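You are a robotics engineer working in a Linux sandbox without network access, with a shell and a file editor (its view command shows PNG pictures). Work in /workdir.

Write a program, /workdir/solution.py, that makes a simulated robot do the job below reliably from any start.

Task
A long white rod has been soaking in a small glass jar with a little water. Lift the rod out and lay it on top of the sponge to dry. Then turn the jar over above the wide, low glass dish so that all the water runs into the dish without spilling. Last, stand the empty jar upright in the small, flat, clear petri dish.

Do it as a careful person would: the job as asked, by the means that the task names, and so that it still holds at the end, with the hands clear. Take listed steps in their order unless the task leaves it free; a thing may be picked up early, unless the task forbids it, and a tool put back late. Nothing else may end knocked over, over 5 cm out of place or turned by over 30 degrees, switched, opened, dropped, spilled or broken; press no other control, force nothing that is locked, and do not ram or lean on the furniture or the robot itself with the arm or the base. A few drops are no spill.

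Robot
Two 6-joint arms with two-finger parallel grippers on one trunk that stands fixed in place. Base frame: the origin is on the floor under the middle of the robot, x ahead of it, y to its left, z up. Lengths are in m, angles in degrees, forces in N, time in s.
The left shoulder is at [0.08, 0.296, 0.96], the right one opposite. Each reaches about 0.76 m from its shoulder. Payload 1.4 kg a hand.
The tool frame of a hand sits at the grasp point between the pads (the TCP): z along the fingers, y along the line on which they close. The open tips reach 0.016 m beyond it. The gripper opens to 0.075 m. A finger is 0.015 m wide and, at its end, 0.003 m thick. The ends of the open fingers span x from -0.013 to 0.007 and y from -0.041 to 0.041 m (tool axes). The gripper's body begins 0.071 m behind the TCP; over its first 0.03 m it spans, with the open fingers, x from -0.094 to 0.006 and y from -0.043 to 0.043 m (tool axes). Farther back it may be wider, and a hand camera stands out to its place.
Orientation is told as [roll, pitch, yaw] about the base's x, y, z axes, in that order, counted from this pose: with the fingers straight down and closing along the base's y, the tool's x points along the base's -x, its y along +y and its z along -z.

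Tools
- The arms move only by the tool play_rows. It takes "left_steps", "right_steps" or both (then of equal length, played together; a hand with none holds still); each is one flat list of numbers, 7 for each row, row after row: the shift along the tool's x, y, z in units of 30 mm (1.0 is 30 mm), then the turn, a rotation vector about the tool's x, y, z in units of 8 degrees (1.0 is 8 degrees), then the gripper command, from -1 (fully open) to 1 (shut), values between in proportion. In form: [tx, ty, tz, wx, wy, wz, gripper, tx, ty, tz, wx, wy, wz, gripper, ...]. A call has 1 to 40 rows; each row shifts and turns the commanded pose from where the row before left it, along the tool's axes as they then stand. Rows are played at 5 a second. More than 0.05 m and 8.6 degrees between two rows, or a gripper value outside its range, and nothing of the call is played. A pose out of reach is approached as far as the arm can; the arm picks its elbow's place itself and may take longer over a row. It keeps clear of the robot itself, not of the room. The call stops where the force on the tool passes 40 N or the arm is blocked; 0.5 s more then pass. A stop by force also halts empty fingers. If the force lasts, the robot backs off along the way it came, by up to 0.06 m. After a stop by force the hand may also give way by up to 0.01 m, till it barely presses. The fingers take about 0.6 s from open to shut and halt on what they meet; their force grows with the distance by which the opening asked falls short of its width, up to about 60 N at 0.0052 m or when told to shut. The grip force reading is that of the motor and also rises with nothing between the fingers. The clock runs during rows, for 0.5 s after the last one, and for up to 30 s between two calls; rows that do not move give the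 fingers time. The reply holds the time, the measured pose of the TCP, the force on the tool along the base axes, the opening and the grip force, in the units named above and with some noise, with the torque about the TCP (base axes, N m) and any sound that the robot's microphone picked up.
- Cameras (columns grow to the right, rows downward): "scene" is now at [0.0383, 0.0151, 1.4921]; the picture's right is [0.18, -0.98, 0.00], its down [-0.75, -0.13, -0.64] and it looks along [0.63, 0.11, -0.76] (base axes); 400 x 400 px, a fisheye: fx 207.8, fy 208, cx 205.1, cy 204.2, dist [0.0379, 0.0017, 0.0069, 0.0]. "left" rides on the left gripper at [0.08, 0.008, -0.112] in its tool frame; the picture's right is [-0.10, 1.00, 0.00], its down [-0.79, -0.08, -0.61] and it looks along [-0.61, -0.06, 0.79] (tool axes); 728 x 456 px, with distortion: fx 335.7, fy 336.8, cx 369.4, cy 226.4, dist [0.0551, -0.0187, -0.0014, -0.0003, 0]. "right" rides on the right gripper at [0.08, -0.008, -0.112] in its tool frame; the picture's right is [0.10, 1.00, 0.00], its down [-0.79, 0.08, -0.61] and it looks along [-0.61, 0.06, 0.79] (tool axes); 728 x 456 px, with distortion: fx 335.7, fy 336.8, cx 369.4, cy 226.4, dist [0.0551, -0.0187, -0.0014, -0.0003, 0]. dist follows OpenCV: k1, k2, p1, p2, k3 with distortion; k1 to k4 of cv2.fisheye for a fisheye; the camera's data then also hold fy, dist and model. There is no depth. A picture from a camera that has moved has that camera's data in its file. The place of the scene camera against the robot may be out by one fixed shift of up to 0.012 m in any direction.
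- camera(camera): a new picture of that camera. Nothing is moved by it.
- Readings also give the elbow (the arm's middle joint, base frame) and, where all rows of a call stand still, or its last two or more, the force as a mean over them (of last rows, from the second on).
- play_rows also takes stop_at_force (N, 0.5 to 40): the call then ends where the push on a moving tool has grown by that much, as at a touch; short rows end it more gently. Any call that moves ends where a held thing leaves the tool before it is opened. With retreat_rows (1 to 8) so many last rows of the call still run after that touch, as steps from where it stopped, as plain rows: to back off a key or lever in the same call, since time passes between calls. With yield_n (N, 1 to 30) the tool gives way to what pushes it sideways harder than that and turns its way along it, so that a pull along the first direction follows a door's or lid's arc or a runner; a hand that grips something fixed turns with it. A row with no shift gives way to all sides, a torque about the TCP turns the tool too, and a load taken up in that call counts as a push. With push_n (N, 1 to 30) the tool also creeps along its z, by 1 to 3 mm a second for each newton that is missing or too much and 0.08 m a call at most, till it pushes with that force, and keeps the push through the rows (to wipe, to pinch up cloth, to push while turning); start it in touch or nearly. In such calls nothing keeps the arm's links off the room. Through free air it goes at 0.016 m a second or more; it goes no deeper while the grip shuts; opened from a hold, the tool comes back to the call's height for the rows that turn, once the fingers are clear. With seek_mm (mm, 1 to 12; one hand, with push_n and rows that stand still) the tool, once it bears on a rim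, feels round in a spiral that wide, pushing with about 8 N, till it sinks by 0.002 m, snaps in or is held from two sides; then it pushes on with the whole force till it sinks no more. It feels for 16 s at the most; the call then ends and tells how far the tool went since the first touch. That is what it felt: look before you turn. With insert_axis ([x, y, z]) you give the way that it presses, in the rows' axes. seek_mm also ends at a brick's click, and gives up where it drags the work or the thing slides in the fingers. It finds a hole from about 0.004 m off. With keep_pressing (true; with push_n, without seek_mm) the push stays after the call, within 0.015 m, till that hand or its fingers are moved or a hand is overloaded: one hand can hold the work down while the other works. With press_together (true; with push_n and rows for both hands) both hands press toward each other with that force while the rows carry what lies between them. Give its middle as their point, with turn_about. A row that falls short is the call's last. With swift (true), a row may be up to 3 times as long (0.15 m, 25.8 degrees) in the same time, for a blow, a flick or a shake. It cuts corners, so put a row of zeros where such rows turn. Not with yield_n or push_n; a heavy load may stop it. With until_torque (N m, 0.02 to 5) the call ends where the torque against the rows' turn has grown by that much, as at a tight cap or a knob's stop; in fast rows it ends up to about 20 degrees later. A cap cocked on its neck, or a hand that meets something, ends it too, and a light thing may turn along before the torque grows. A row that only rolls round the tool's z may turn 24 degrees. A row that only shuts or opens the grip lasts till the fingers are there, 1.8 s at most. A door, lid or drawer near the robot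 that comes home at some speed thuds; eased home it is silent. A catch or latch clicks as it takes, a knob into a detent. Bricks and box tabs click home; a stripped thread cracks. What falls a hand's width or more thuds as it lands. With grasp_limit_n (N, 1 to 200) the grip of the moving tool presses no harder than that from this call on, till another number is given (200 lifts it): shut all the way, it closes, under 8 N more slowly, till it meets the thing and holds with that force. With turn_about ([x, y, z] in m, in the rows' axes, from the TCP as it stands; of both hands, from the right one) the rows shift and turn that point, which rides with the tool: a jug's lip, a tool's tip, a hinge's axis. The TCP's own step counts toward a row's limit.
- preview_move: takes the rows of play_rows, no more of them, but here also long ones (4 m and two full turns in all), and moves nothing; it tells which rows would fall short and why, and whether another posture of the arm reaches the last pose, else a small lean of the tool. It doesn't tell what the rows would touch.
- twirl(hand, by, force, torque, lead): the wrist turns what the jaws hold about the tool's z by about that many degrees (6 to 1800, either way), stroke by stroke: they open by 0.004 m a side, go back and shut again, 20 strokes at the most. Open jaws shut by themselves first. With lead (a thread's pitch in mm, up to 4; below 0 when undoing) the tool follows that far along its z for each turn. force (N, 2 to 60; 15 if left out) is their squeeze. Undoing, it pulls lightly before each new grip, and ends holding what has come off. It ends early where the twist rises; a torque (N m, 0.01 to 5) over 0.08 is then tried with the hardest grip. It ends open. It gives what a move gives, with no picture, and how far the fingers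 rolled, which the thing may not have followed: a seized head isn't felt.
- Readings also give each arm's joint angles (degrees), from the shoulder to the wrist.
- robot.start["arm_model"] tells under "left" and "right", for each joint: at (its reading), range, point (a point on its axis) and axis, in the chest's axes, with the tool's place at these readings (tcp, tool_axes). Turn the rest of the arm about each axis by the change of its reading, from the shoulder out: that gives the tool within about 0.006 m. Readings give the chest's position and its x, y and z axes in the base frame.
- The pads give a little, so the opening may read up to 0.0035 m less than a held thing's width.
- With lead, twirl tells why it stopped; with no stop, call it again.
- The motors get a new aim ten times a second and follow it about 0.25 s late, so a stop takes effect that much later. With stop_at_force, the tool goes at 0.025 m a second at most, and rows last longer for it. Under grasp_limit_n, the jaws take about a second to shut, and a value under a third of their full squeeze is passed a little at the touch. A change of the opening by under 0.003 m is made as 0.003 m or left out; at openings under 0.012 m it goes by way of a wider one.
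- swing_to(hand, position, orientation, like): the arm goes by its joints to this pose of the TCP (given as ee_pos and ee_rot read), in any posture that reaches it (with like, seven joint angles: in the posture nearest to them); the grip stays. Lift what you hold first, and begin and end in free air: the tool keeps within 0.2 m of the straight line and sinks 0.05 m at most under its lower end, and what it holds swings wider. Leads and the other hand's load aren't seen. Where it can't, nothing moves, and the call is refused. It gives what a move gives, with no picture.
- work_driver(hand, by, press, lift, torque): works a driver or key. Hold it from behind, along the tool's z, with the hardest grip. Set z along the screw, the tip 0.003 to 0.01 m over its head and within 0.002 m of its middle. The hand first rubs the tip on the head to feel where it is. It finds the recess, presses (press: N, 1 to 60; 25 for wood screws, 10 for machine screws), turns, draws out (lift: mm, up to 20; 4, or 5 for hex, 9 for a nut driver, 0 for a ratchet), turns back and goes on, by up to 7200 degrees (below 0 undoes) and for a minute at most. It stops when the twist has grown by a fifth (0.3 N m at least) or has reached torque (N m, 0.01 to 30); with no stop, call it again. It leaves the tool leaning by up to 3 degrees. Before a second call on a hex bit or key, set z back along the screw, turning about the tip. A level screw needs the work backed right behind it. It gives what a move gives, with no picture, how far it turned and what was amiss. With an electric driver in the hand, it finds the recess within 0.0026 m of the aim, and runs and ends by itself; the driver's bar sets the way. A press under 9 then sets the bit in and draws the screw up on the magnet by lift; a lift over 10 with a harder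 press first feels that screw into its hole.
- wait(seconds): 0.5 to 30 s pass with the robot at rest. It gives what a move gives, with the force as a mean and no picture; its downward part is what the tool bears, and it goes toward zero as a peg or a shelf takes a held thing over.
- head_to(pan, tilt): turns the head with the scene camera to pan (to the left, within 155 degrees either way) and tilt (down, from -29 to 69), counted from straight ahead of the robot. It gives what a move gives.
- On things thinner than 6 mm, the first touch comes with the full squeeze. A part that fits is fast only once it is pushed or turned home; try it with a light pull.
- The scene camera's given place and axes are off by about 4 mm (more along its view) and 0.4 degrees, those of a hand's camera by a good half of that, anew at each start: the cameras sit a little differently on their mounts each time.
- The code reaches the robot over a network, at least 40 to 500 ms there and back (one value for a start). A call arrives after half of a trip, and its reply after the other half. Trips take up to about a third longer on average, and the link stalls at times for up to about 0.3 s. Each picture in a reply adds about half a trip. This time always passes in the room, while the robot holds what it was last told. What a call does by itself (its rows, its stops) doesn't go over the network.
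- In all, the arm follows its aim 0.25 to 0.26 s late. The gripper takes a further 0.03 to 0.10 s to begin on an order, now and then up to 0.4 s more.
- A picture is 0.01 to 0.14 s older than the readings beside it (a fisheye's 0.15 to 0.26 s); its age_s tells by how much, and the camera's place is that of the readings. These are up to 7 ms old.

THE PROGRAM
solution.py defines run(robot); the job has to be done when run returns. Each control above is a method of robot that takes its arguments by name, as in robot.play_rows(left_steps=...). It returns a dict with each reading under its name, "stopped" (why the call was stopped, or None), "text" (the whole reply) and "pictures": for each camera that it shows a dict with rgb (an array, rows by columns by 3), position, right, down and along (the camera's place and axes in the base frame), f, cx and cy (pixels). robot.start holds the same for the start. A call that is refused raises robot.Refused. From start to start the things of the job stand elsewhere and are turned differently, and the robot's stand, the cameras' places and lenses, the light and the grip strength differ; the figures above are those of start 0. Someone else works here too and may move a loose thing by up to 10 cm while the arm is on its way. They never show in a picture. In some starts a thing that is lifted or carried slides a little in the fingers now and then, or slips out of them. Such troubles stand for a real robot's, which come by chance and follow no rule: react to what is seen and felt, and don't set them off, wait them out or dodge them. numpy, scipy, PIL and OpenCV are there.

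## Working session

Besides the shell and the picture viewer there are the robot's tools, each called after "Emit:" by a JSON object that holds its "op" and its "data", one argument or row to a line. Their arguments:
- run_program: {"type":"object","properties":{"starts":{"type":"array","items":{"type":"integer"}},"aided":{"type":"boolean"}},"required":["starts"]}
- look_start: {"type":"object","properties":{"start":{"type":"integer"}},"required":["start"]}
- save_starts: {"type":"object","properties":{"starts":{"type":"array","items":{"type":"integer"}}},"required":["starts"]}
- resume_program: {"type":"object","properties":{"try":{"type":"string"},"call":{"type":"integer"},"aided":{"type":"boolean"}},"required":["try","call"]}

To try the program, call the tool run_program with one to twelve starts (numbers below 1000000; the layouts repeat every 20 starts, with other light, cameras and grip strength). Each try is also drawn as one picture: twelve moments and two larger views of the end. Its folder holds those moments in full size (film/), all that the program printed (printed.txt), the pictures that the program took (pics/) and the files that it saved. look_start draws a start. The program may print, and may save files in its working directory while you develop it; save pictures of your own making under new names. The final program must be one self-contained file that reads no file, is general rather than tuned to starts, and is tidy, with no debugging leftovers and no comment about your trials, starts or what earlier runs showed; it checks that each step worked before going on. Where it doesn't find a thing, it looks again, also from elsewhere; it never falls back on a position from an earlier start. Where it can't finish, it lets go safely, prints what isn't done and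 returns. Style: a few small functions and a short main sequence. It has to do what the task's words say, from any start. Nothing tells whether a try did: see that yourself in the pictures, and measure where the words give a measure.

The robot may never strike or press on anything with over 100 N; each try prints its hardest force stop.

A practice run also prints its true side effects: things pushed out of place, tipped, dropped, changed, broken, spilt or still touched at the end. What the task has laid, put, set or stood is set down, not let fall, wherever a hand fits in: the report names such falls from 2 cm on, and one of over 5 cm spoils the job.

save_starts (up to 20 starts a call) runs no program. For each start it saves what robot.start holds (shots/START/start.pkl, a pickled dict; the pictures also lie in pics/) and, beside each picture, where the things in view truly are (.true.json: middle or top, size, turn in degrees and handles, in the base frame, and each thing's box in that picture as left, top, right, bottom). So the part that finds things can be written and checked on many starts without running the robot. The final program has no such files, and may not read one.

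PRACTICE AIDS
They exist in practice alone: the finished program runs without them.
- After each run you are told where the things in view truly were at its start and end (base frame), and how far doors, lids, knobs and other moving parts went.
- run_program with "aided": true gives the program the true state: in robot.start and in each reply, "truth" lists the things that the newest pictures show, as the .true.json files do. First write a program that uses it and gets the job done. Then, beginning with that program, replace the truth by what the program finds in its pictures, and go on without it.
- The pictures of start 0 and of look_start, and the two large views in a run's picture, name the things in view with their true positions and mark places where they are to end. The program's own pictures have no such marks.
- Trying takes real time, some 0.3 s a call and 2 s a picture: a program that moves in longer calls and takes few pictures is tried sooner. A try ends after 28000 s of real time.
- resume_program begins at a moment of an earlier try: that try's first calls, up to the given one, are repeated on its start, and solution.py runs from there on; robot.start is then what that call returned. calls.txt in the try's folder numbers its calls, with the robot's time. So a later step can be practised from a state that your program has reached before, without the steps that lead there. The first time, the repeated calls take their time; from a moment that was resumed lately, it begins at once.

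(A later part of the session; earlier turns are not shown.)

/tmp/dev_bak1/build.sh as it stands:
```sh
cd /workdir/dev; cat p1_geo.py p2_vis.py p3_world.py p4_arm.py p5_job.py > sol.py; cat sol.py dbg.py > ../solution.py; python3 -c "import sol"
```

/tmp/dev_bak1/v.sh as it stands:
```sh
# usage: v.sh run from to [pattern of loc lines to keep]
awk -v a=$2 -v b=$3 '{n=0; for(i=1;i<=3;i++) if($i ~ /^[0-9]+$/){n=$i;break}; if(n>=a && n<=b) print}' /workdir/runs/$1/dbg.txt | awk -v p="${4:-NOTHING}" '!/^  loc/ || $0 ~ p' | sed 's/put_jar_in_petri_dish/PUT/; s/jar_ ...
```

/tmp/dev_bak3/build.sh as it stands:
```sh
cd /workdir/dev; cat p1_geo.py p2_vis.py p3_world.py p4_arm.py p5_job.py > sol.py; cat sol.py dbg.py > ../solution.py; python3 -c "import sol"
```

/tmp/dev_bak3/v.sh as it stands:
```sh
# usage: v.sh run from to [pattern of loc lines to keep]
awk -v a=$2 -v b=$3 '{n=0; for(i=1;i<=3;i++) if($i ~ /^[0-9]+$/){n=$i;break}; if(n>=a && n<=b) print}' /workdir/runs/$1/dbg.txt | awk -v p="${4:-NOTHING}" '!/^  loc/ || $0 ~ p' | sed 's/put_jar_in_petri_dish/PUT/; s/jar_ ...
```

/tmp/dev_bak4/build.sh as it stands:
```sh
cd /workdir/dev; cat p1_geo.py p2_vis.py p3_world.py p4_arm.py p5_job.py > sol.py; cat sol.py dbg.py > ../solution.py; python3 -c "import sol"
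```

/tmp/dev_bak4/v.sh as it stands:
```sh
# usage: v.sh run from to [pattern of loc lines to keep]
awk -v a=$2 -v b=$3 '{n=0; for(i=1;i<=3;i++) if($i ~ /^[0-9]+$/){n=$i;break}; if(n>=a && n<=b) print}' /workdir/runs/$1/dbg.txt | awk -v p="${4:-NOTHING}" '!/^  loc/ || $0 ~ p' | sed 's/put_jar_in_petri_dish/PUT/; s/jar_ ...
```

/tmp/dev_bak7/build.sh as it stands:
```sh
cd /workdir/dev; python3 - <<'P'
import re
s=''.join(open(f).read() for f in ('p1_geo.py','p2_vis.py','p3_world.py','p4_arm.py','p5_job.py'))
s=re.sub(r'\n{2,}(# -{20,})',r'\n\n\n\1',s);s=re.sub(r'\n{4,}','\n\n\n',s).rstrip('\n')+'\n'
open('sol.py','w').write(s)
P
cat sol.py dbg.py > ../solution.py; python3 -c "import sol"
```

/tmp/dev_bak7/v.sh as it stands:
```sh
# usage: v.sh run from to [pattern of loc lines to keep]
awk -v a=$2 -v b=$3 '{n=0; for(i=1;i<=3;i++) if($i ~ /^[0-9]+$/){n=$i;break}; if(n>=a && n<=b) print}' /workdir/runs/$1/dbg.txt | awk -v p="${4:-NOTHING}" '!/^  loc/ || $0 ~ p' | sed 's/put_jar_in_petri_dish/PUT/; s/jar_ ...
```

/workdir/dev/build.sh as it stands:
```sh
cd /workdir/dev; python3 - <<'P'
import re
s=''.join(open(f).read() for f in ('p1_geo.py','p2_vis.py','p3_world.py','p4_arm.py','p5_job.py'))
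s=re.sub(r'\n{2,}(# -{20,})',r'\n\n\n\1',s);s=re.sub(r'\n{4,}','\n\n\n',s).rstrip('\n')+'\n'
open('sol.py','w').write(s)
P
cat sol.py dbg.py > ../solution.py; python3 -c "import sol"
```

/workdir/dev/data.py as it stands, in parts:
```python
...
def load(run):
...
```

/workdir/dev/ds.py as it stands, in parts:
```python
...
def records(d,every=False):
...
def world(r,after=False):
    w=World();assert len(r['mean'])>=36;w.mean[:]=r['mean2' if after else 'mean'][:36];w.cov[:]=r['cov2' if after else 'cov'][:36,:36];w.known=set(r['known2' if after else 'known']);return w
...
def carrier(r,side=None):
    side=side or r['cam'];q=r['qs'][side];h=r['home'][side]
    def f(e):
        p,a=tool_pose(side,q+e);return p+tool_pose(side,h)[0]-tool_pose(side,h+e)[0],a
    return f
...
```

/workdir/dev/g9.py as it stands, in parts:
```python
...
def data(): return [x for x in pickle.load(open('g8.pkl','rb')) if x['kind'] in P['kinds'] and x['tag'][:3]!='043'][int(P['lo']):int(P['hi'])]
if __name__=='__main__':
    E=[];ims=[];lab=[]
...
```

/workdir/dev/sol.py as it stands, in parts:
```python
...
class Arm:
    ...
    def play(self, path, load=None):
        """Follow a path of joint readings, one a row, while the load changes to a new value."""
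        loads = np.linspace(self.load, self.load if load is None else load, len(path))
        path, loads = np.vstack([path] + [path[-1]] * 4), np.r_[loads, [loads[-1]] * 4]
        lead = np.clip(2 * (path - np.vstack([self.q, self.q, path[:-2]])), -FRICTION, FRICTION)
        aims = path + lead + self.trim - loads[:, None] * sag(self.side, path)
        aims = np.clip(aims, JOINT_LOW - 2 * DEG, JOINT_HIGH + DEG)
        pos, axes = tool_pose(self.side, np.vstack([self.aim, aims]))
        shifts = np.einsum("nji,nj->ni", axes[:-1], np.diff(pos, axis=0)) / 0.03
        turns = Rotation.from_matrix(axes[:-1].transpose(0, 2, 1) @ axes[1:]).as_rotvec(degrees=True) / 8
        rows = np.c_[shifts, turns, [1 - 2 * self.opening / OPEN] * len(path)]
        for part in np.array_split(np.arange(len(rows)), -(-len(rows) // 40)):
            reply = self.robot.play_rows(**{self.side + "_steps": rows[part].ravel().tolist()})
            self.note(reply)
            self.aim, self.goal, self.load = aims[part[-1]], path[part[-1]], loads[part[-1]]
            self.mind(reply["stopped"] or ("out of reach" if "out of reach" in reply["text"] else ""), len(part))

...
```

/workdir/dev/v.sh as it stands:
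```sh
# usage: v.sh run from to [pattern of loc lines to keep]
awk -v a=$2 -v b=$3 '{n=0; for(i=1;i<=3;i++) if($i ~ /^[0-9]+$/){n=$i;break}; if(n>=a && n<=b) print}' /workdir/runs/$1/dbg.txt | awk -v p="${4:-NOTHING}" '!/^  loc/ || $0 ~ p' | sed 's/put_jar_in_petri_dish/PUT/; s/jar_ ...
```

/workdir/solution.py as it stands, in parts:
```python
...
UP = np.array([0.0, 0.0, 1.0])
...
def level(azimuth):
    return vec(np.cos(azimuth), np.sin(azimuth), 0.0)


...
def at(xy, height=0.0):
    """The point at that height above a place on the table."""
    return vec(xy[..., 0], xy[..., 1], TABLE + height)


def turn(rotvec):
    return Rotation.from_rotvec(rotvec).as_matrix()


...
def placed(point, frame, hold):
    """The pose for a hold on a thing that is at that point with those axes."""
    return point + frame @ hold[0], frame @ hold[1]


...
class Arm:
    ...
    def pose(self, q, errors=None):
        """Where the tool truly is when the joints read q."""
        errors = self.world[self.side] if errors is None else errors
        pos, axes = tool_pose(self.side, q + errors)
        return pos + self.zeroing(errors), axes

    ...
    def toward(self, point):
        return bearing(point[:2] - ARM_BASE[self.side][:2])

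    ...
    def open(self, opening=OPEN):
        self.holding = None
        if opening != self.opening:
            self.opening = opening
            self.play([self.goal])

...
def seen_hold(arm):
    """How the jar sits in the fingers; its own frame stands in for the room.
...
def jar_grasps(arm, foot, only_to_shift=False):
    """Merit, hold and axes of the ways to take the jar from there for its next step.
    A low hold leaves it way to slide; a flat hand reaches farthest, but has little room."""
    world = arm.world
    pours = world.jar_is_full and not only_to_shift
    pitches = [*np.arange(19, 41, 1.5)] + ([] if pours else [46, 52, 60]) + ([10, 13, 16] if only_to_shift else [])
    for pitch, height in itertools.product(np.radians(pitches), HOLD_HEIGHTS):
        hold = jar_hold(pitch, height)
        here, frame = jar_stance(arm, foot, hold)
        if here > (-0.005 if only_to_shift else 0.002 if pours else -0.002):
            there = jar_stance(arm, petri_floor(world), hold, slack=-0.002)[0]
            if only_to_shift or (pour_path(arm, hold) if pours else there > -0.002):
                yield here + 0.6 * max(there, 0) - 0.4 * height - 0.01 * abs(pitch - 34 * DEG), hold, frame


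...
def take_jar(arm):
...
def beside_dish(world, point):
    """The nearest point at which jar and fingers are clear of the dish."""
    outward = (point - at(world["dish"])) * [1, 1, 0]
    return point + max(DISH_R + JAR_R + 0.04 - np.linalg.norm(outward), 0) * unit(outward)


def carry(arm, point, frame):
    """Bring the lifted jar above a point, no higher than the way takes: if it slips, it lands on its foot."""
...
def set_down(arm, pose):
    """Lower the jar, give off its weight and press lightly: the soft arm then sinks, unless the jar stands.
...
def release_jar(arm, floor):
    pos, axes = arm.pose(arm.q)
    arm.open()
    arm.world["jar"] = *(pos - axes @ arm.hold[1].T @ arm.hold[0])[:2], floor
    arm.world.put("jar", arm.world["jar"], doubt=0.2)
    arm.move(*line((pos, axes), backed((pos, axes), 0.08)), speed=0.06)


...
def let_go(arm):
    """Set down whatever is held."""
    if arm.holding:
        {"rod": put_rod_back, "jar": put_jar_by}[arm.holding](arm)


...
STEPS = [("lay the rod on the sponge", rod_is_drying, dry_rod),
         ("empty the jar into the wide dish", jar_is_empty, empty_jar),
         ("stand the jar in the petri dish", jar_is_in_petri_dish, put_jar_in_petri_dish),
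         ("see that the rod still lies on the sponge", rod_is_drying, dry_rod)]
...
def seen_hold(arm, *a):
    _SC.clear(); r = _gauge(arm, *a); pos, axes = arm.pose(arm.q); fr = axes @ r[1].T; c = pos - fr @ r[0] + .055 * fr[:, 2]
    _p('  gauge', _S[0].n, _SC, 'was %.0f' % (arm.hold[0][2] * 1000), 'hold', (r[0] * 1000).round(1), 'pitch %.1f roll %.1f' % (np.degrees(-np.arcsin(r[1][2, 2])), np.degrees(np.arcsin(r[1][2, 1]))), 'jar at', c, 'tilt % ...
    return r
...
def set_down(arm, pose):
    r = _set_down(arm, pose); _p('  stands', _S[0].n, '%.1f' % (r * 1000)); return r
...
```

```bash
cd /workdir/dev; for r in 074_start1004 075_start1001 076_start1007; do echo == $r; sh v.sh $r 0 45 | head -60; done
```

```text
== 074_start1004
== 1 170.9 _run>test
== 2 170.9 _run>test>lift_jar
 ~ 2 rod jar [0.635, -0.015, 0.955] tilt 1
== 3 174.0 _run>test>empty_jar>pour>carry
 ~ 3 rod jar [0.636, -0.014, 1.004] tilt 0
 gauge 4 [0.66] was 45 hold [-2.1 0.7 45.9] pitch 31.5 roll 0.2 jar at [ 0.64 -0.018 1.004] tilt 2.8 gap 0.0631
 ~ 5 rod jar [0.596, 0.003, 0.997] tilt 1
 gauge 6 [0.58] was 45 hold [-1.8 0.8 45.9] pitch 30.8 roll 0.5 jar at [0.601 0. 0.998] tilt 3.9 gap 0.0631
 ~ 7 rod jar [0.557, 0.015, 0.998] tilt 1
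 gauge 8 [0.63] was 45 hold [-2.4 0.6 46. ] pitch 30.8 roll 0.3 jar at [0.563 0.014 0.999] tilt 4.2 gap 0.0631
 ~ 9 rod jar [0.515, 0.03, 0.999] tilt 1
 gauge 10 [0.68] was 45 hold [-2.2 0.5 46. ] pitch 30.9 roll -0.0 jar at [0.521 0.03 1. ] tilt 3.7 gap 0.0631
 ~ 11 rod jar [0.477, 0.053, 0.991] tilt 1
 gauge 12 [0.46] was 45 hold [-1. 0.7 52.6] pitch 32.2 roll 0.4 jar at [0.484 0.054 0.993] tilt 2.7 gap 0.0625
== 13 196.0 _run>test>empty_jar>pour
 ~ 14 rod jar [0.475, 0.057, 1.125] tilt 6
 ~ 15 rod jar [0.598, 0.122, 1.077] tilt 45
 settle 15 0 left [-2.2 1.7 -1.9] q [ 40. 53. 34. 24. 2. -50.]
 ~ 17 rod jar [0.624, 0.155, 1.048] tilt 97
 ~ 18 rod jar [0.594, 0.168, 1.141] tilt 135
 ~ 20 rod jar [0.531, 0.107, 1.059] tilt 6
== 075_start1001
== 1 172.2 _run>test
== 2 172.2 _run>test>lift_jar
 ~ 2 rod jar [0.636, -0.015, 0.953] tilt 1
== 3 175.8 _run>test>empty_jar>pour>carry
 ~ 3 rod jar [0.637, -0.014, 0.996] tilt 0
 gauge 4 [0.66] was 45 hold [-1.9 -1.4 48. ] pitch 30.5 roll 0.4 jar at [ 0.641 -0.011 0.998] tilt 2.8 gap 0.0627
 ~ 5 rod jar [0.598, 0.003, 0.995] tilt 1
 gauge 6 [0.6] was 45 hold [-2.3 -1.9 48. ] pitch 29.6 roll 0.2 jar at [0.601 0.007 0.996] tilt 4.1 gap 0.0627
 ~ 7 rod jar [0.557, 0.017, 0.994] tilt 1
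 gauge 8 [0.66] was 45 hold [-2.4 -1.5 48.2] pitch 30.0 roll -0.0 jar at [0.56 0.021 0.996] tilt 3.7 gap 0.0627
 ~ 9 rod jar [0.517, 0.031, 0.995] tilt 1
 gauge 10 [0.69] was 45 hold [-2. -1.5 48. ] pitch 30.8 roll -0.1 jar at [0.52 0.035 0.997] tilt 2.9 gap 0.0627
 ~ 11 ring rod [0.507, 0.015, 0.915] tilt 85
 ~ 11 rod jar [0.478, 0.052, 0.971] tilt 7
 gauge 12 [0.36] was 45 hold [ 4. -0.5 52.2] pitch 29.8 roll 0.5 jar at [0.48 0.056 1.008] tilt 1.8 gap 0.0634
== 13 197.8 _run>test>empty_jar>pour
 ~ 14 ring rod [0.508, 0.015, 0.916] tilt 90
 ~ 14 rod jar [0.473, 0.053, 1.091] tilt 8
 ~ 15 rod jar [0.622, 0.115, 1.049] tilt 48
 settle 15 0 left [-2.1 1.2 -4.7] q [ 41. 51. 37. 20. 1. -46.]
 ~ 17 rod jar [0.658, 0.154, 1.049] tilt 97
 ~ 18 rod jar [0.625, 0.174, 1.156] tilt 137
 ~ 20 rod jar [0.539, 0.118, 1.033] tilt 7
== 076_start1007
== 1 159.6 _run>test
== 2 159.6 _run>test>lift_jar
 ~ 2 rod jar [0.637, -0.015, 0.96] tilt 1
== 3 162.4 _run>test>empty_jar>pour>carry
 ~ 3 rod jar [0.59, -0.001, 0.957] tilt 1
 gauge 4 [0.63] was 65 hold [-0.8 -0.4 65.4] pitch 40.2 roll 0.2 jar at [ 0.593 -0.001 0.959] tilt 0.5 gap 0.0626
 ~ 5 rod jar [0.553, 0.01, 0.935] tilt 0
 gauge 6 [0.57] was 65 hold [-1.7 0.1 88.3] pitch 37.1 roll 0.4 jar at [0.555 0.011 0.955] tilt 0.3 gap 0.0626
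TROUBLE 6 the jar has slid
== 7 169.8 _run>test>start_afresh>let_go>put_jar_by>hover
 ~ 7 rod jar [0.619, -0.019, 0.958] tilt 3
== 8 178.1 _run>test>start_afresh>let_go>put_jar_by
 ~ 9 rod jar [0.622, -0.02, 0.958] tilt 2
 settle 7 2 left [-0.1 -0.9 -2.4] q [26. 54. 31. 45. 1. 1.]
 gauge 10 [0.58] was 65 hold [-1.4 -0. 88.4] pitch 37.9 roll 0.4 jar at [ 0.626 -0.021 0.979] tilt 1.6 gap 0.0626
== 11 181.4 _run>test>start_afresh>let_go>put_jar_by>set_down>set_down>lower>lower
 ~ 11 rod jar [0.632, -0.014, 0.943] tilt 1
 ~ 12 rod jar [0.635, -0.013, 0.939] tilt 1
 ~ 13 rod jar [0.638, -0.011, 0.936] tilt 2
 ~ 14 rod jar [0.641, -0.01, 0.936] tilt 3
 lower 10 26.8 [[-1, 0, -10], [0, 0, -1], [3, 0, 3], [5, -1, 11]]
== 15 192.6 _run>test>start_afresh>let_go>put_jar_by>set_down>set_down
 ~ 15 rod jar [0.634, -0.013, 0.935] tilt 0
 ~ 16 rod jar [0.632, -0.014, 0.935] tilt 0
 ~ 17 rod jar [0.634, -0.014, 0.935] tilt 0
 stands 17 24.5
== 18 200.7 _run>test>start_afresh>let_go>put_jar_by>release_jar
== 20 205.8 _run>test>empty_jar>take_jar>find>spot><genexpr>
== 23 209.1 _run>test>empty_jar>take_jar
 settle 23 2 left [-0.1 0. 0.2] q [30. 35. 70. 26. -9. 9.]
 settle 27 3 left [-0.6 -0.2 1.1] q [29. 42. 63. 25. -9. 9.]
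 settle 30 0 left [-0.6 -0.2 1.1] q [29. 42. 63. 25. -9. 9.]
 settle 32 0 left [-0.2 -0.3 0.1] q [29. 44. 62. 25. -8. 9.]
 ~ 33 rod jar [0.637, -0.012, 0.935] tilt 0
 settle 33 1 left [-0.1 -0.2 2. ] q [28. 55. 47. 28. -8. 8.]
== 37 246.0 _run>test>empty_jar>take_jar>lift_jar
 ~ 37 rod jar [0.639, -0.012, 0.935] tilt 1
 ~ 38 rod jar [0.637, -0.013, 0.957] tilt 1
== 39 252.2 _run>test>empty_jar>pour>carry
 ~ 39 rod jar [0.593, -0.003, 0.952] tilt 1
 gauge 40 [0.56] was 45 hold [-7. 0. 48.2] pitch 35.0 roll 0.3 jar at [ 0.599 -0. 0.952] tilt 6.4 gap 0.0649
 ~ 41 rod jar [0.547, 0.005, 0.954] tilt 1
 gauge 42 [0.45] was 45 hold [-7. -0.1 47.9] pitch 34.8 roll 0.4 jar at [0.553 0.009 0.954] tilt 6.6 gap 0.0649
 ~ 43 rod jar [0.5, 0.02, 0.956] tilt 1
 gauge 44 [0.61] was 45 hold [-4.4 -0. 47. ] pitch 41.2 roll 0.4 jar at [0.503 0.022 0.958] tilt 0.3 gap 0.0649
 ~ 45 rod jar [0.458, 0.044, 0.958] tilt 1
```

```bash
cd /workdir/dev; cat p2_vis.py; cat g13.py | head -60
```

```text
# ---------------------------------------------------------------- outlines
# An outline function maps many guesses of a thing's place (one a row) and the eye to curves.
# Each curve runs so that its darker side, or the rod, is on its left, and names its kind of edge.

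SHADE, GREEN, TINT, LINE, FAT_LINE, EITHER, WHITE = range(7)


def arc(centre, radius, start, end, count):
    angles = np.linspace(start, end, count, axis=-1)
    return centre[:, None] + radius * level(angles)


def stroke(start, end, count):
    return np.linspace(start, end, count, axis=1)


def flanks(foot, eye, radius, low, high):
    """Both sides of an upright cylinder between two heights."""
    near = bearing(eye - foot)
    half = np.arccos(radius / np.maximum(np.linalg.norm((eye - foot)[:, :2], axis=1), 1.01 * radius))
    right, left = foot + radius * level(near + half), foot + radius * level(near - half)
    return [(stroke(right + low * UP, right + high * UP, 15), SHADE),
            (stroke(left + high * UP, left + low * UP, 15), SHADE)]


def glass_outline(foot, eye, radius, height, floor, kind):
    """Both sides of an upright glass, the front of its floor and both halves of its rim."""
    top, near = foot + height * UP, bearing(eye - foot)
    return flanks(foot, eye, radius, 0.012, 0.96 * height) + [
        (arc(foot + floor * UP, radius - WALL, near - 1.1, near + 1.1, 13), kind),
        (arc(top, radius - 0.001, near + 2.0, near + 2 * np.pi - 2.0, 11), kind),
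        (arc(top, radius - WALL, near + 1.0, near - 1.0, 13), kind)]


def jar_outline(place, eye):
    return glass_outline(at(place, place[:, 2]), eye, JAR_R, JAR_H, JAR_FLOOR, SHADE)


def held_jar_outline(height, slide, eye):
    """The jar below fingers that held it at that height before it slid down.
    From so near, its wall and its floor have two edges each."""
    foot, grip = at(np.zeros(2), -abs(slide[:, 0])), height + abs(slide)
    near, span = bearing(eye - foot), (np.maximum(grip - 0.062, 0.012), grip - 0.004)
    arcs = [(0, -1.1, 1.1), (JAR_FLOOR, -1.1, 1.1), (JAR_FLOOR, 2.0, 2 * np.pi - 2.0)]
    return (flanks(foot, eye, JAR_R, *span) + flanks(foot, eye, JAR_R - WALL, *span)
            + [(arc(foot + z * UP, JAR_R - WALL, near + start, near + end, 18), SHADE) for z, start, end in arcs])


def dish_outline(place, eye):
    return glass_outline(at(place), eye, DISH_R, DISH_H, DISH_FLOOR, TINT)


def petri_outline(place, eye):
    start = np.zeros(len(place))
    return [(arc(at(place, PETRI_H), PETRI_R - 0.0008, start, start + 2 * np.pi, 49), LINE)]


def sponge_outline(place, eye):
    """The green layer: its upper edge on the far sides, its lower edge on the near ones."""
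    curves = []
    for quarter in range(4):
        out, along = (level(place[:, 2] + k * np.pi / 2) for k in (quarter, quarter + 1))
        middle = at(place, SPONGE_H) + SPONGE_HALF[quarter % 2] * out
        middle[:, 2] -= SCOURER * (((eye - middle) * out).sum(-1) > 0)
        half = (SPONGE_HALF[1 - quarter % 2] - 0.008) * along
        curves.append((stroke(middle - half, middle + half, 11), GREEN))
    return curves


def rod_axis(name, place):
    """The rod's middle and its direction (upward, if it leans) from its entry in the World."""
    if name == "rod on table":
        return at(place, ROD_R), level(place[..., 2])
    if name == "rod on sponge":
        return at(place[..., :2] + place[..., 2:4], SPONGE_H + ROD_R), level(place[..., 4])
    out, lean = level(place[..., 2]), place[..., 3:]
    along = np.sin(lean) * out + np.cos(lean) * UP
    on_rim = at(place, JAR_H) + (JAR_R - WALL - ROD_R / np.cos(lean)) * out
    return on_rim + (ROD_HALF - (JAR_H - JAR_FLOOR - 0.002) / np.cos(lean)) * along, along


def rod_outline(name, place, eye):
    """The rod's flanks and free ends. In the jar its end tells a lean toward the eye from one away;
    on the table its ends tell it from other long edges."""
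    middle, along = rod_axis(name, place)
    flank, half = ROD_R * unit(np.cross(along, eye - middle)), ROD_HALF * along
    ends, weight, shown = {"rod in jar": ([1], 8, 0.5), "rod on sponge": ([1, -1], 4, 0.96),
                           "rod on table": ([1, -1], 10, 0.96)}[name]
    start, end = middle - shown * half, middle + 0.96 * half
    return [(stroke(start + flank, end + flank, 18), EITHER), (stroke(end - flank, start - flank, 18), EITHER)] + [
        (stroke(middle + k * (half + flank / 2), middle + k * (half - flank / 2), weight), EITHER) for k in ends]


# ---------------------------------------------------------------- pictures

class View:
    """A picture, prepared for matching outlines against it.

    carrier maps rows of six errors to the true poses of the head or the hand that took it."""

    def __init__(self, name, picture, carrier):
        self.name, self.lens, self.carrier, self.eye = name, picture, carrier, np.array(picture["position"])
        self.axes = np.array([picture["right"], picture["down"], picture["along"]]).T
        pos, axes = carrier(np.zeros(6))
        self.mount = (self.eye - pos) @ axes, axes.T @ self.axes
        rgb = cv2.GaussianBlur(picture["rgb"].astype(np.float32), (0, 0), 0.8) + 10
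        rgb /= np.percentile(rgb, 90, axis=(0, 1)).astype(np.float32)
        shade, square = np.log(rgb.mean(2)), np.ones((3, 3), np.uint8)
        solid = np.uint8((shade < -1.0) | (rgb.min(2) < 0.75 * rgb.max(2)))
        clear, white = (np.where(spread(solid, square), np.nan, 1.0) for spread in (cv2.dilate, cv2.erode))
        fine, blue = (layer - cv2.GaussianBlur(layer, (0, 0), 6) for layer in (shade, np.log(rgb[..., 2])))
        self.layers = {SHADE: clear * fine / 0.016, TINT: clear * blue / 0.012,
                       GREEN: -np.clip(np.log(rgb[..., 1] / rgb[..., 0]), -0.1, 0.25) / 0.1,
                       LINE: clear * shade / 0.015, FAT_LINE: clear * cv2.erode(shade, square, iterations=3) / 0.03,
                       EITHER: shade / 0.05, WHITE: white * shade / 0.05}

    def pixels(self, points):
        """Pixels of points given in the camera's own axes."""
        x, y, z = np.moveaxis(points, -1, 0)
        k = self.lens["dist"]
        if self.lens["model"] == "fisheye":
            r = np.hypot(x, y) + 1e-9
            angle = np.arctan2(r, z)
            scale = angle * np.polyval([k[3], k[2], k[1], k[0], 1], angle ** 2) / r
            u, v = x * scale, y * scale
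        else:
            x, y = x / np.maximum(z, 1e-3), y / np.maximum(z, 1e-3)
            r2 = np.minimum(x * x + y * y, 2.5)
            scale = np.polyval([k[4], k[1], k[0], 1], r2) + 2 * (k[2] * y + k[3] * x) * (r2 < 2.5)
            u, v = x * scale + k[3] * r2, y * scale + k[2] * r2
        return vec(self.lens["f"] * u + self.lens["cx"], self.lens["fy"] * v + self.lens["cy"])

    def hide(self, centres, radii):
        """Leave out what lies behind these balls."""
        points = (centres - self.eye) @ self.axes
        for (u, v), radius in zip(self.pixels(points), self.lens["f"] * radii / np.linalg.norm(points, axis=1)):
            for layer in self.layers.values():
                cv2.circle(layer, (int(u), int(v)), int(radius), np.nan, -1)

    def trace(self, outline, guesses):
        """Pixels, normals toward the brighter side and kinds along an outline, for rows of
        guesses that hold the six errors of the camera's carrier and then the thing's place."""
        eye, axes = placed(*self.carrier(guesses[:, :6]), self.mount)
        spots, normals, kinds = [], [], []
        for points, kind in outline(guesses[:, 6:], eye):
            uv = self.pixels((points - eye[:, None]) @ axes)
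            step = np.gradient(uv, axis=1)
            spots.append(uv)
            normals.append(unit(vec(-step[..., 1], step[..., 0])))
            kinds += [kind] * uv.shape[1]
        return np.concatenate(spots, 1), np.concatenate(normals, 1), np.array(kinds)

    def contrast(self, spots, normals, kinds, reach):
        """How strongly the picture shows the expected edge at each spot; nan outside it."""
        out = np.empty(spots.shape[:-1])
        for kind in set(kinds):
            def sample(layer, shift):
                uv = spots[:, kinds == kind] + shift * normals[:, kinds == kind]
                return map_coordinates(self.layers[layer], [uv[..., 1], uv[..., 0]], order=1, cval=np.nan)
            if kind == LINE:
                layer, step = (FAT_LINE, 2.5 * reach) if reach > 2 else (LINE, reach)
                edge = np.minimum(sample(layer, step), sample(layer, -step)) - sample(layer, 0)
            elif kind == EITHER:
                edge = abs(sample(EITHER, reach) - sample(WHITE, -reach))
            else:
                edge = sample(kind, reach) - sample(kind, -reach)
            out[:, kinds == kind] = edge
        return out

    def share(self, outline, guess):
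        """How much of an outline lies in the picture."""
        spots = self.trace(outline, guess[None])[0][0]
        return ((spots > 0) & (spots < self.lens["rgb"].shape[1::-1])).all(1).mean()

    def match(self, outline, guesses, reach, shown):
        """From -1 to 1: how well the picture bears out each guess, of which that share must be in view."""
        scores = []
        for part in np.array_split(guesses, len(guesses) // 2000 + 1):
            spots, normals, kinds = self.trace(outline, part)
            across = self.contrast(spots, normals, kinds, reach)
            along = np.nan_to_num(self.contrast(spots, normals[..., ::-1] * [-1, 1], kinds, reach))
            fit = across * abs(across) / (across ** 2 + np.where(kinds == LINE, 0, 4) * along ** 2 + 0.5)
            scores.append(np.nansum(fit, 1) / np.maximum(np.isfinite(fit).sum(1), shown * len(kinds)))
        return np.concatenate(scores)


def search(view, outline, mean, cov, spread=0.0, count=2000, shown=0.85):
    """The best of many random guesses, bred over some rounds, and how well it matches."""
    random = np.random.default_rng(0)
    spread = np.r_[np.zeros(6), spread + 0 * mean[6:]]
    weight = np.linalg.inv(cov + np.diag(spread ** 2))
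    guesses = random.multivariate_normal(mean, cov, count) + random.uniform(-1, 1, (count, len(mean))) * spread
    jitter = 0.3 * cov + np.diag(spread ** 2) * 8 / count ** (2 / max(np.count_nonzero(spread), 2))
    for keep, reach in ((60, 3.0), (20, 2.5), (8, 2.0), (4, 1.5), (1, 1.5)):
        surprise = np.einsum("ij,jk,ik->i", guesses - mean, weight, guesses - mean)
        scores = view.match(outline, guesses, reach, shown) - 0.003 * surprise
        kept = guesses[np.argsort(-scores)[:keep]]
        offspring = np.repeat(kept, 1500 // keep, 0)
        guesses = np.vstack([kept, offspring + random.multivariate_normal(0 * mean, jitter, len(offspring))])
        jitter = jitter * 0.4
    return kept[0], scores.max()


def refine(view, outline, guess, mean, cov):
    """Fit an outline to the nearest edges, held by a prior; the fit and its covariance."""
    root = np.linalg.cholesky(cov)
    z = np.linalg.solve(root, guess - mean)
    for window in (4.0, 3.0, 2.0):
        spots, normals, kinds = view.trace(outline, (mean + root @ z)[None])
        shifts = np.arange(-window, window + 0.1, 0.25)
        band = spots + shifts[:, None, None] * normals
        contrast = np.nan_to_num(view.contrast(band, np.broadcast_to(normals, band.shape), kinds, 1.2))
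        peak = (contrast * np.exp(-0.5 * (shifts[:, None] / window) ** 2)).argmax(0)
        edges = spots[0] + shifts[peak, None] * normals[0]
        trust = np.tanh(np.maximum(contrast.max(0), 0) / 2) * (abs(shifts[peak]) < window)

        def misfit(z):
            gaps = ((view.trace(outline, (mean + root @ z)[None])[0][0] - edges) * normals[0]).sum(-1)
            return np.r_[trust * gaps / (1 + (gaps / window * 3) ** 2) ** 0.35, z]
        fit = least_squares(misfit, z, diff_step=1e-4, max_nfev=8)
        z = fit.x
    return mean + root @ z, root @ np.linalg.inv(fit.jac.T @ fit.jac) @ root.T


import re
from g9 import *
class A: pass
out=[];R=[]
for x in data():
    run,n=x['tag'].split('/');n=int(n)
    t=open('../runs/%s/dbg.txt'%run.replace('.','_start')).read()
    m=[(int(a),float(b)) for a,b in re.findall(r'stands (\d+) (\S+)',t) if n<int(a)<n+24]
    if not m: continue
    z=[float(c) for a,c in re.findall(r'~ (\d+) +rod jar \[\S+ \S+ (\S+)\]',t) if int(a)<=m[0][0]][-1]
    a=A();a.hold=x['hold'];a.view=lambda:view(x);gauge_jar(a);h=a.hold
    dh=(h[0][2]-x['hold2'][0][2])*1000;e=err(x,h);o=err(x,x['hold2']);R.append(m[0][1]-dh)
    if abs(R[-1])>4.5 or abs(e[0]-o[0])>3 or abs(e[3])>2: print('%s h%.0f z%.0f st%.0f dh%.0f r%.0f'%(x['tag'],x['hold'][0][2]*1000,(z-.935)*1000,m[0][1],dh,R[-1]),e,o)
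print(len(R))
```

```bash
cd /workdir/dev; cat > m1.py <<'EOF'
from ds import *
ims=[]
for d,ns in (('075_start1001',(10,12)),('076_start1007',(4,6))):
    for r in records('../runs/'+d):
        if r['n'] in ns: ims.append(r['pic']['rgb'][::-1,::-1][60:456,124:604])
cv2.imwrite('/tmp/m1.png',np.vstack([np.hstack(ims[:2]),np.hstack(ims[2:])])[...,::-1])
EOF
python3 m1.py
```

```text
(no output)
```

View /tmp/m1.png

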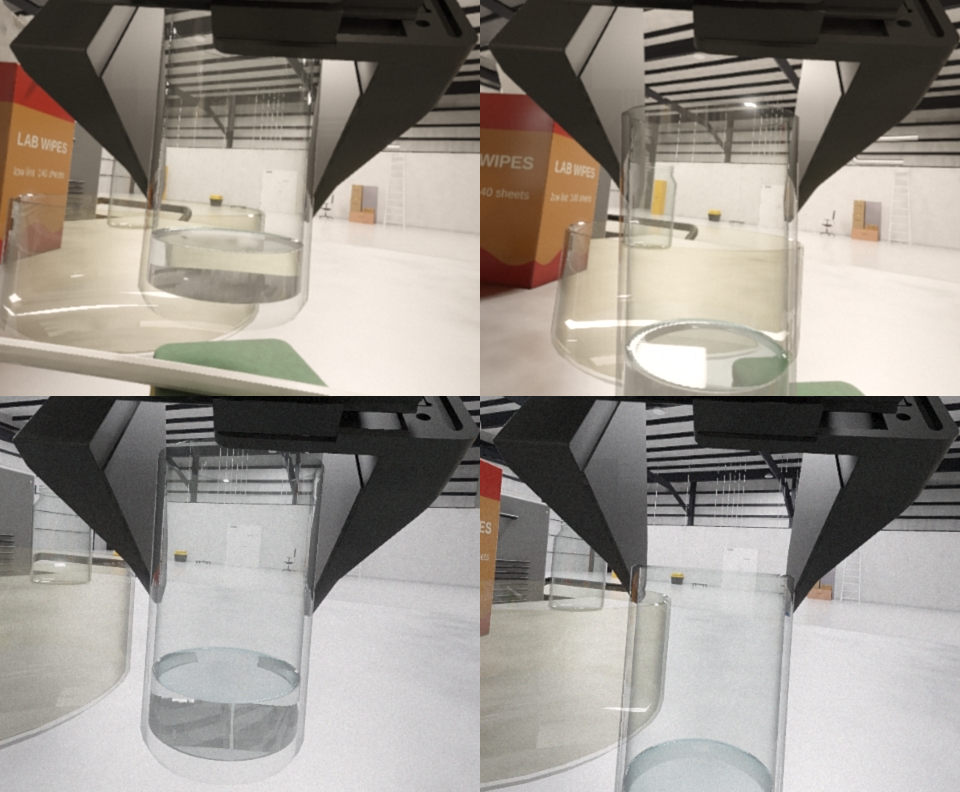

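```bash
cd /workdir/dev; cat > t_collect.py <<'EOF'

_grasps = jar_grasps
def check_grip(arm, look=False):
    if look and _TAKE: seen_hold(arm)
def is_handy(arm, foot): return False
def _collect(arm):
    global HOLD_HEIGHTS, _TAKE
    w = arm.world; k = int(abs(arm.robot.start['left_ee_pos'][0]) * 1e4) % 3
    for h in [(0.1, 0.085, 0.07, 0.055), (0.095, 0.08, 0.065, 0.045), (0.103, 0.09, 0.075, 0.05)][k]:
        HOLD_HEIGHTS = (h,)
        try:
            take_jar(arm)
            home = at(w['jar']); frame = arm.pose(arm.goal)[1] @ arm.hold[1].T
            side = beside_dish(w, at(w['dish']) - 0.1 * level(arm.toward(w['dish']) + 0.2))
            _TAKE = True; carry(arm, side, turn(arm.toward(side) * UP))
            _TAKE = False; carry(arm, home, frame)
            set_down(arm, placed(home, frame, arm.hold)); release_jar(arm, 0.0)
        except Trouble: 
            if arm.holding: let_go(arm)
    w.jar_is_full = False
STEPS[1:] = [("collect", jar_is_empty, _collect)]
EOF
sed -i 's/jar_grasps_dummy//' t_collect.py; sh build.sh; python3 - <<'EOF'
s=open('/workdir/solution.py').read()
s=s.replace('([] if pours else [46, 52, 60]) + ([10, 13, 16] if only_to_shift else [])','[]').replace('(-0.005 if only_to_shift else','(0.002 if only_to_shift else')
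open('/workdir/solution.py','w').write(s+open('/workdir/dev/t_collect.py').read())
EOF
```

```text
(no output)
```

Emit:
{"op": "run_program", "data": {
  "starts": [200,201,202,204,206,209,210,213],
  "aided": true
}}

```text
start 200: the program ran to its end; ended at 586 s after 221 calls; force stops 0; side effects: none; picture: runs/077_start200/film.png
truly, at the start (base frame, m): white stirring rod middle [0.616, -0.064, 0.98], turned -45.0 degrees; sponge middle [0.492, -0.116, 0.896]; rod jar middle [0.601, -0.049, 0.935], turned -45.0 degrees; crystallising dish middle [0.506, 0.144, 0.922], turned 50.0 degrees; petri dish middle [0.618, -0.192, 0.887], turned 109.0 degrees; lab wipes box middle [0.51, 0.433, 1.051], turned -56.0 degrees; masking tape roll middle [0.736, -0.29, 0.904], turned -45.0 degrees
truly, at the end (base frame, m): white stirring rod middle [0.489, -0.113, 0.916], turned -169.0 degrees; sponge middle [0.492, -0.116, 0.896]; rod jar middle [0.601, -0.05, 0.935], turned -46.0 degrees; crystallising dish middle [0.506, 0.144, 0.922], turned 50.0 degrees; petri dish middle [0.65, -0.152, 0.887], turned 111.0 degrees; lab wipes box middle [0.51, 0.433, 1.051], turned -56.0 degrees

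start 201: the program ran to its end; ended at 513 s after 230 calls; force stops 0; side effects: none; picture: runs/077_start201/film.png
truly, at the start (base frame, m): white stirring rod middle [0.651, -0.029, 0.98], turned -45.0 degrees; sponge middle [0.513, 0.01, 0.896]; rod jar middle [0.636, -0.014, 0.935], turned -45.0 degrees; crystallising dish middle [0.59, 0.185, 0.922], turned -127.0 degrees; petri dish middle [0.652, -0.175, 0.887], turned -57.0 degrees; lab wipes box middle [0.545, 0.468, 1.051], turned -56.0 degrees; masking tape roll middle [0.771, -0.255, 0.904], turned -45.0 degrees
truly, at the end (base frame, m): white stirring rod middle [0.508, 0.019, 0.916], turned -148.0 degrees; sponge middle [0.513, 0.01, 0.896]; rod jar middle [0.63, -0.015, 0.935], turned -45.0 degrees; crystallising dish middle [0.59, 0.185, 0.922], turned -127.0 degrees; petri dish middle [0.652, -0.175, 0.887], turned -57.0 degrees; lab wipes box middle [0.545, 0.468, 1.051], turned -56.0 degrees

start 202: the program ran to its end; ended at 455 s after 193 calls; force stops 0; side effects: none; picture: runs/077_start202/film.png
truly, at the start (base frame, m): white stirring rod middle [0.651, -0.029, 0.98], turned -45.0 degrees; sponge middle [0.583, -0.146, 0.896]; rod jar middle [0.636, -0.014, 0.935], turned -45.0 degrees; crystallising dish middle [0.583, 0.156, 0.922], turned -42.0 degrees; petri dish middle [0.728, -0.108, 0.887], turned 132.0 degrees; lab wipes box middle [0.545, 0.468, 1.051], turned -56.0 degrees; masking tape roll middle [0.771, -0.255, 0.904], turned -45.0 degrees
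truly, at the end (base frame, m): white stirring rod middle [0.583, -0.151, 0.916], turned 30.0 degrees; sponge middle [0.583, -0.146, 0.896]; rod jar middle [0.636, -0.012, 0.935], turned -45.0 degrees; crystallising dish middle [0.583, 0.156, 0.922], turned -42.0 degrees; petri dish middle [0.728, -0.108, 0.887], turned 132.0 degrees; lab wipes box middle [0.545, 0.468, 1.051], turned -56.0 degrees

start 204: the program ran to its end; ended at 522 s after 214 calls; force stops 0; side effects: none; picture: runs/077_start204/film.png
truly, at the start (base frame, m): white stirring rod middle [0.651, -0.029, 0.98], turned -45.0 degrees; sponge middle [0.501, 0.001, 0.896]; rod jar middle [0.636, -0.014, 0.935], turned -45.0 degrees; crystallising dish middle [0.596, 0.185, 0.922], turned 30.0 degrees; petri dish middle [0.553, -0.177, 0.887], turned 48.0 degrees; lab wipes box middle [0.545, 0.468, 1.051], turned -56.0 degrees; masking tape roll middle [0.771, -0.255, 0.904], turned -45.0 degrees
truly, at the end (base frame, m): white stirring rod middle [0.483, -0.002, 0.916], turned 49.0 degrees; sponge middle [0.489, 0.001, 0.896]; rod jar middle [0.635, -0.008, 0.935], turned -45.0 degrees; crystallising dish middle [0.596, 0.185, 0.922], turned 30.0 degrees; petri dish middle [0.553, -0.177, 0.887], turned 48.0 degrees; lab wipes box middle [0.545, 0.468, 1.051], turned -56.0 degrees

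start 206: the program ran to its end; ended at 522 s after 224 calls; force stops 0; side effects: none; picture: runs/077_start206/film.png
truly, at the start (base frame, m): white stirring rod middle [0.651, -0.099, 0.98], turned -45.0 degrees; sponge middle [0.503, -0.075, 0.896]; rod jar middle [0.636, -0.085, 0.935], turned -45.0 degrees; crystallising dish middle [0.562, 0.109, 0.922], turned -45.0 degrees; petri dish middle [0.549, -0.258, 0.887], turned 30.0 degrees; lab wipes box middle [0.545, 0.398, 1.051], turned -56.0 degrees; masking tape roll middle [0.771, -0.326, 0.904], turned -45.0 degrees; grey spray bottle middle [0.607, 0.573, 1.035], turned -55.0 degrees
truly, at the end (base frame, m): white stirring rod middle [0.501, -0.077, 0.916], turned 50.0 degrees; sponge middle [0.504, -0.077, 0.896]; rod jar middle [0.627, -0.068, 0.935], turned -44.0 degrees; crystallising dish middle [0.562, 0.109, 0.922], turned -45.0 degrees; petri dish middle [0.549, -0.258, 0.887], turned 30.0 degrees; lab wipes box middle [0.545, 0.398, 1.051], turned -56.0 degrees; grey spray bottle middle [0.607, 0.573, 1.035], turned -55.0 degrees

start 209: the program ran to its end; ended at 505 s after 224 calls; force stops 0; side effects: none; picture: runs/077_start209/film.png
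truly, at the start (base frame, m): white stirring rod middle [0.651, -0.029, 0.98], turned -45.0 degrees; sponge middle [0.499, -0.022, 0.896]; rod jar middle [0.636, -0.014, 0.935], turned -45.0 degrees; crystallising dish middle [0.562, 0.18, 0.922], turned -45.0 degrees; petri dish middle [0.552, -0.19, 0.887], turned 123.0 degrees; lab wipes box middle [0.545, 0.468, 1.051], turned -56.0 degrees; masking tape roll middle [0.771, -0.255, 0.904], turned -45.0 degrees
truly, at the end (base frame, m): white stirring rod middle [0.498, -0.024, 0.916], turned 50.0 degrees; sponge middle [0.498, -0.022, 0.896]; rod jar middle [0.64, -0.017, 0.935], turned -46.0 degrees; crystallising dish middle [0.562, 0.18, 0.922], turned -45.0 degrees; petri dish middle [0.552, -0.19, 0.887], turned 123.0 degrees; lab wipes box middle [0.545, 0.468, 1.051], turned -56.0 degrees

start 210: the program ran to its end; ended at 529 s after 226 calls; force stops 0; side effects: none; picture: runs/077_start210/film.png
truly, at the start (base frame, m): white stirring rod middle [0.651, -0.029, 0.98], turned -45.0 degrees; sponge middle [0.479, 0.039, 0.896]; rod jar middle [0.636, -0.014, 0.935], turned -45.0 degrees; crystallising dish middle [0.605, 0.185, 0.922], turned 124.0 degrees; petri dish middle [0.566, -0.086, 0.887], turned 60.0 degrees; lab wipes box middle [0.545, 0.468, 1.051], turned -56.0 degrees; masking tape roll middle [0.771, -0.255, 0.904], turned -45.0 degrees
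truly, at the end (base frame, m): white stirring rod middle [0.482, 0.033, 0.916], turned 48.0 degrees; sponge middle [0.479, 0.039, 0.896]; rod jar middle [0.632, -0.005, 0.935], turned -45.0 degrees; crystallising dish middle [0.605, 0.185, 0.922], turned 124.0 degrees; petri dish middle [0.566, -0.086, 0.887], turned 60.0 degrees; lab wipes box middle [0.545, 0.468, 1.051], turned -56.0 degrees

start 213: the program ran to its end; ended at 536 s after 229 calls; force stops 0; side effects: none; picture: runs/077_start213/film.png
truly, at the start (base frame, m): white stirring rod middle [0.616, -0.064, 0.98], turned -45.0 degrees; sponge middle [0.474, -0.082, 0.896]; rod jar middle [0.601, -0.049, 0.935], turned -45.0 degrees; crystallising dish middle [0.5, 0.161, 0.922], turned 141.0 degrees; petri dish middle [0.605, -0.195, 0.887], turned 139.0 degrees; lab wipes box middle [0.51, 0.433, 1.051], turned -56.0 degrees; masking tape roll middle [0.736, -0.29, 0.904], turned -45.0 degrees
truly, at the end (base frame, m): white stirring rod middle [0.472, -0.083, 0.916], turned 51.0 degrees; sponge middle [0.474, -0.082, 0.896]; rod jar middle [0.6, -0.037, 0.935], turned -43.0 degrees; crystallising dish middle [0.5, 0.161, 0.922], turned 141.0 degrees; petri dish middle [0.605, -0.195, 0.887], turned 139.0 degrees; lab wipes box middle [0.51, 0.433, 1.051], turned -56.0 degrees
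```

```bash
cd /workdir/dev; cat > w1.py <<'EOF'
from ds import *
import os
def data():
    if os.path.exists('/tmp/w1.pkl'): return pickle.load(open('/tmp/w1.pkl','rb'))
    out=[]
    for d in sorted(glob.glob('../runs/077_*'))+['../runs/074_start1004','../runs/075_start1001','../runs/076_start1007']:
        last=None
        for r in records(d,True):
            if r['name']=='play_rows': last=r
            if r['name']=='camera' and 'seen_hold' in r['stack']:
                s=r['cam'];e=world(r)[s];pos,axes=carrier(r)(e);h=r['holds'][s][1];c=np.array(last['T']['jar']['centre'])
                r['true']=pos[2]-(c[2]-.055);r['hold']=h;r['tag']=d[8:].replace('_start','.')+'/%d'%r['n'];r['tilt']=r['T']['jar']['tilt'];r['g']=r['gap'][s]
                r.pop('reply');out.append(r)
    pickle.dump(out,open('/tmp/w1.pkl','wb'));return out
if __name__=='__main__':
    D=data();print(len(D))
    for k,g in itertools.groupby(D,lambda r:(r['run'],r['hold'][0][2])):
        g=list(g);print(g[0]['tag'],'h%.0f p%.0f'%(k[1]*1e3,np.degrees(-np.arcsin(g[0]['hold'][1][2,2]))),[round(r['true']*1e3) for r in g],[r['g'] for r in g],[round((r['T']['jar']['centre'][2]-.935)*1e3) for r in g])
EOF
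python3 w1.py; grep -h TROUBLE ../runs/077_*/dbg.txt; grep -H "~ .*\(sponge\|ring rod\)" ../runs/077_start20[14]/dbg.txt | cut -c9-100 | tail -22
```

```text
173
077.200/64 h103 p34 [104, 105, 104, 104, 104] [0.0626, 0.0626, 0.0626, 0.0626, 0.0626] [69, 64, 65, 66, 67]
077.200/107 h90 p34 [90, 90, 90, 90, 90, 91] [0.0626, 0.0626, 0.0626, 0.0626, 0.0626, 0.0626] [70, 64, 66, 67, 67, 67]
077.200/152 h75 p36 [78, 78, 78, 78, 78] [0.0626, 0.0626, 0.0626, 0.0626, 0.0626] [64, 63, 63, 63, 63]
077.200/194 h50 p40 [51, 51, 51, 51, 52] [0.0648, 0.0648, 0.0648, 0.0648, 0.0648] [64, 64, 64, 65, 64]
077.201/71 h100 p34 [101, 101, 102, 102, 103] [0.0625, 0.0625, 0.0625, 0.0625, 0.0625] [78, 66, 68, 69, 67]
077.201/115 h85 p34 [90, 91, 91, 92, 92] [0.0625, 0.0625, 0.0625, 0.0625, 0.0625] [62, 56, 58, 58, 58]
077.201/156 h70 p34 [73, 74, 74, 75, 75] [0.0625, 0.0625, 0.0625, 0.0625, 0.0625] [70, 58, 60, 59, 59]
077.201/203 h55 p34 [53, 54, 55, 56, 57] [0.0625, 0.0625, 0.0625, 0.0625, 0.0625] [64, 67, 67, 67, 67]
077.202/65 h100 p23 [104, 102, 102, 102] [0.0624, 0.0624, 0.0624, 0.0624] [21, 23, 23, 25]
077.202/101 h85 p34 [87, 86, 86, 86] [0.0626, 0.0626, 0.0626, 0.0626] [21, 22, 22, 23]
077.202/135 h70 p34 [72, 72, 72, 72] [0.0626, 0.0626, 0.0626, 0.0626] [20, 22, 22, 21]
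077.202/173 h55 p38 [56, 56, 55, 56] [0.0626, 0.0626, 0.0626, 0.0626] [21, 23, 24, 23]
077.204/65 h100 p34 [100, 100, 100, 100, 104] [0.0624, 0.0624, 0.0624, 0.0624, 0.0624] [57, 59, 63, 64, 61]
077.204/107 h85 p34 [87, 92, 92, 92, 91] [0.0628, 0.0624, 0.0624, 0.0624, 0.0624] [50, 56, 56, 57, 58]
077.204/149 h70 p34 [107, 107, 106, 106, 106] [0.0624, 0.0624, 0.0624, 0.0624, 0.0624] [21, 26, 30, 32, 32]
077.204/187 h55 p37 [59, 58, 58, 58, 59] [0.0624, 0.0624, 0.0624, 0.0624, 0.0624] [50, 62, 61, 61, 59]
077.206/70 h95 p34 [94, 95, 96, 98, 97] [0.0638, 0.0638, 0.0638, 0.0638, 0.0638] [73, 64, 64, 65, 65]
077.206/111 h80 p34 [82, 84, 85, 85, 87] [0.064, 0.064, 0.064, 0.064, 0.064] [72, 61, 61, 60, 60]
077.206/154 h65 p37 [66, 68, 69, 70, 71] [0.0635, 0.0635, 0.0635, 0.0635, 0.0628] [76, 63, 63, 62, 63]
077.206/197 h45 p34 [49, 48, 49, 49, 50] [0.065, 0.065, 0.065, 0.065, 0.065] [56, 59, 60, 62, 61]
077.209/69 h95 p34 [98, 97, 97, 96, 96] [0.0625, 0.0625, 0.0625, 0.0625, 0.0625] [55, 61, 65, 64, 65]
077.209/112 h80 p34 [83, 82, 82, 82, 82] [0.0625, 0.0625, 0.0625, 0.0625, 0.0625] [50, 60, 60, 62, 62]
077.209/153 h65 p37 [64, 64, 63, 64, 63] [0.0625, 0.0625, 0.0625, 0.0625, 0.0625] [53, 62, 64, 64, 65]
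077.209/197 h45 p34 [46, 45, 44, 43, 44] [0.0642, 0.0642, 0.0642, 0.0642, 0.0642] [69, 63, 66, 68, 68]
077.210/71 h103 p34 [104, 104, 104, 104] [0.0628, 0.0628, 0.0628, 0.0628] [60, 63, 63, 63]
077.210/110 h90 p34 [93, 93, 94, 94] [0.0628, 0.0628, 0.0628, 0.0628] [50, 59, 60, 59]
077.210/159 h75 p34 [78, 79, 79, 79] [0.0628, 0.0628, 0.0628, 0.0628] [66, 65, 65, 67]
077.210/202 h50 p34 [49, 50, 50, 52] [0.0628, 0.0628, 0.0628, 0.0628] [72, 68, 70, 69]
077.213/67 h100 p34 [100, 100, 100, 100, 100, 101] [0.0628, 0.0628, 0.0628, 0.0628, 0.0628, 0.0628] [71, 65, 66, 67, 66, 68]
077.213/111 h85 p34 [84, 85, 85, 85, 86, 87] [0.0628, 0.0628, 0.0628, 0.0628, 0.0628, 0.0628] [75, 66, 64, 67, 66, 65]
077.213/156 h70 p38 [73, 74, 74, 74, 75, 75] [0.0624, 0.0624, 0.0624, 0.0624, 0.0624, 0.0624] [69, 61, 62, 63, 62, 62]
077.213/202 h55 p40 [56, 56, 57, 59, 58] [0.0636, 0.0636, 0.0636, 0.0636, 0.0636] [65, 63, 63, 64, 66]
074.1004/4 h45 p34 [43, 44, 44, 45, 52] [0.0631, 0.0631, 0.0631, 0.0631, 0.0625] [69, 62, 63, 64, 56]
075.1001/4 h45 p33 [60, 59, 60, 60, 99] [0.0627, 0.0627, 0.0627, 0.0627, 0.0634] [61, 60, 59, 60, 36]
076.1007/4 h65 p39 [68, 109, 110] [0.0626, 0.0626, 0.0626] [22, 0, 23]
076.1007/40 h45 p40 [50, 50, 50, 50] [0.0649, 0.0649, 0.0649, 0.0649] [17, 19, 21, 23]
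077_start201/dbg.txt:    ~ 35 ring rod [0.637, -0.017, 1.121] tilt 1
077_start201/dbg.txt:    ~ 37 ring rod [0.434, 0.068, 1.02] tilt 91
077_start201/dbg.txt:    ~ 39 ring rod [0.495, 0.014, 1.007] tilt 91
077_start201/dbg.txt:    ~ 40 ring rod [0.502, 0.017, 0.927] tilt 91
077_start201/dbg.txt:    ~ 41 ring rod [0.504, 0.016, 0.933] tilt 91
077_start201/dbg.txt:    ~ 43 ring rod [0.507, 0.018, 0.917] tilt 91
077_start204/dbg.txt:    ~ 32 ring rod [0.638, -0.013, 1.118] tilt 1
077_start204/dbg.txt:    ~ 34 ring rod [0.545, -0.084, 1.029] tilt 91
077_start204/dbg.txt:    ~ 36 ring rod [0.504, 0.007, 1.01] tilt 92
077_start204/dbg.txt:    ~ 37 ring rod [0.503, 0.004, 0.933] tilt 92
077_start204/dbg.txt:    ~ 38 ring rod [0.503, 0.004, 0.939] tilt 92
077_start204/dbg.txt:    ~ 40 ring rod [0.5, 0.001, 0.917] tilt 92
077_start204/dbg.txt:    ~ 41 ring rod [0.5, 0.001, 0.916] tilt 90
077_start204/dbg.txt:    ~ 152 ring rod [0.488, 0.001, 0.916] tilt 90
077_start204/dbg.txt:    ~ 152 sponge [0.49, 0.001, 0.896] tilt None
077_start204/dbg.txt:    ~ 156 ring rod [0.483, -0.002, 0.916] tilt 90
```

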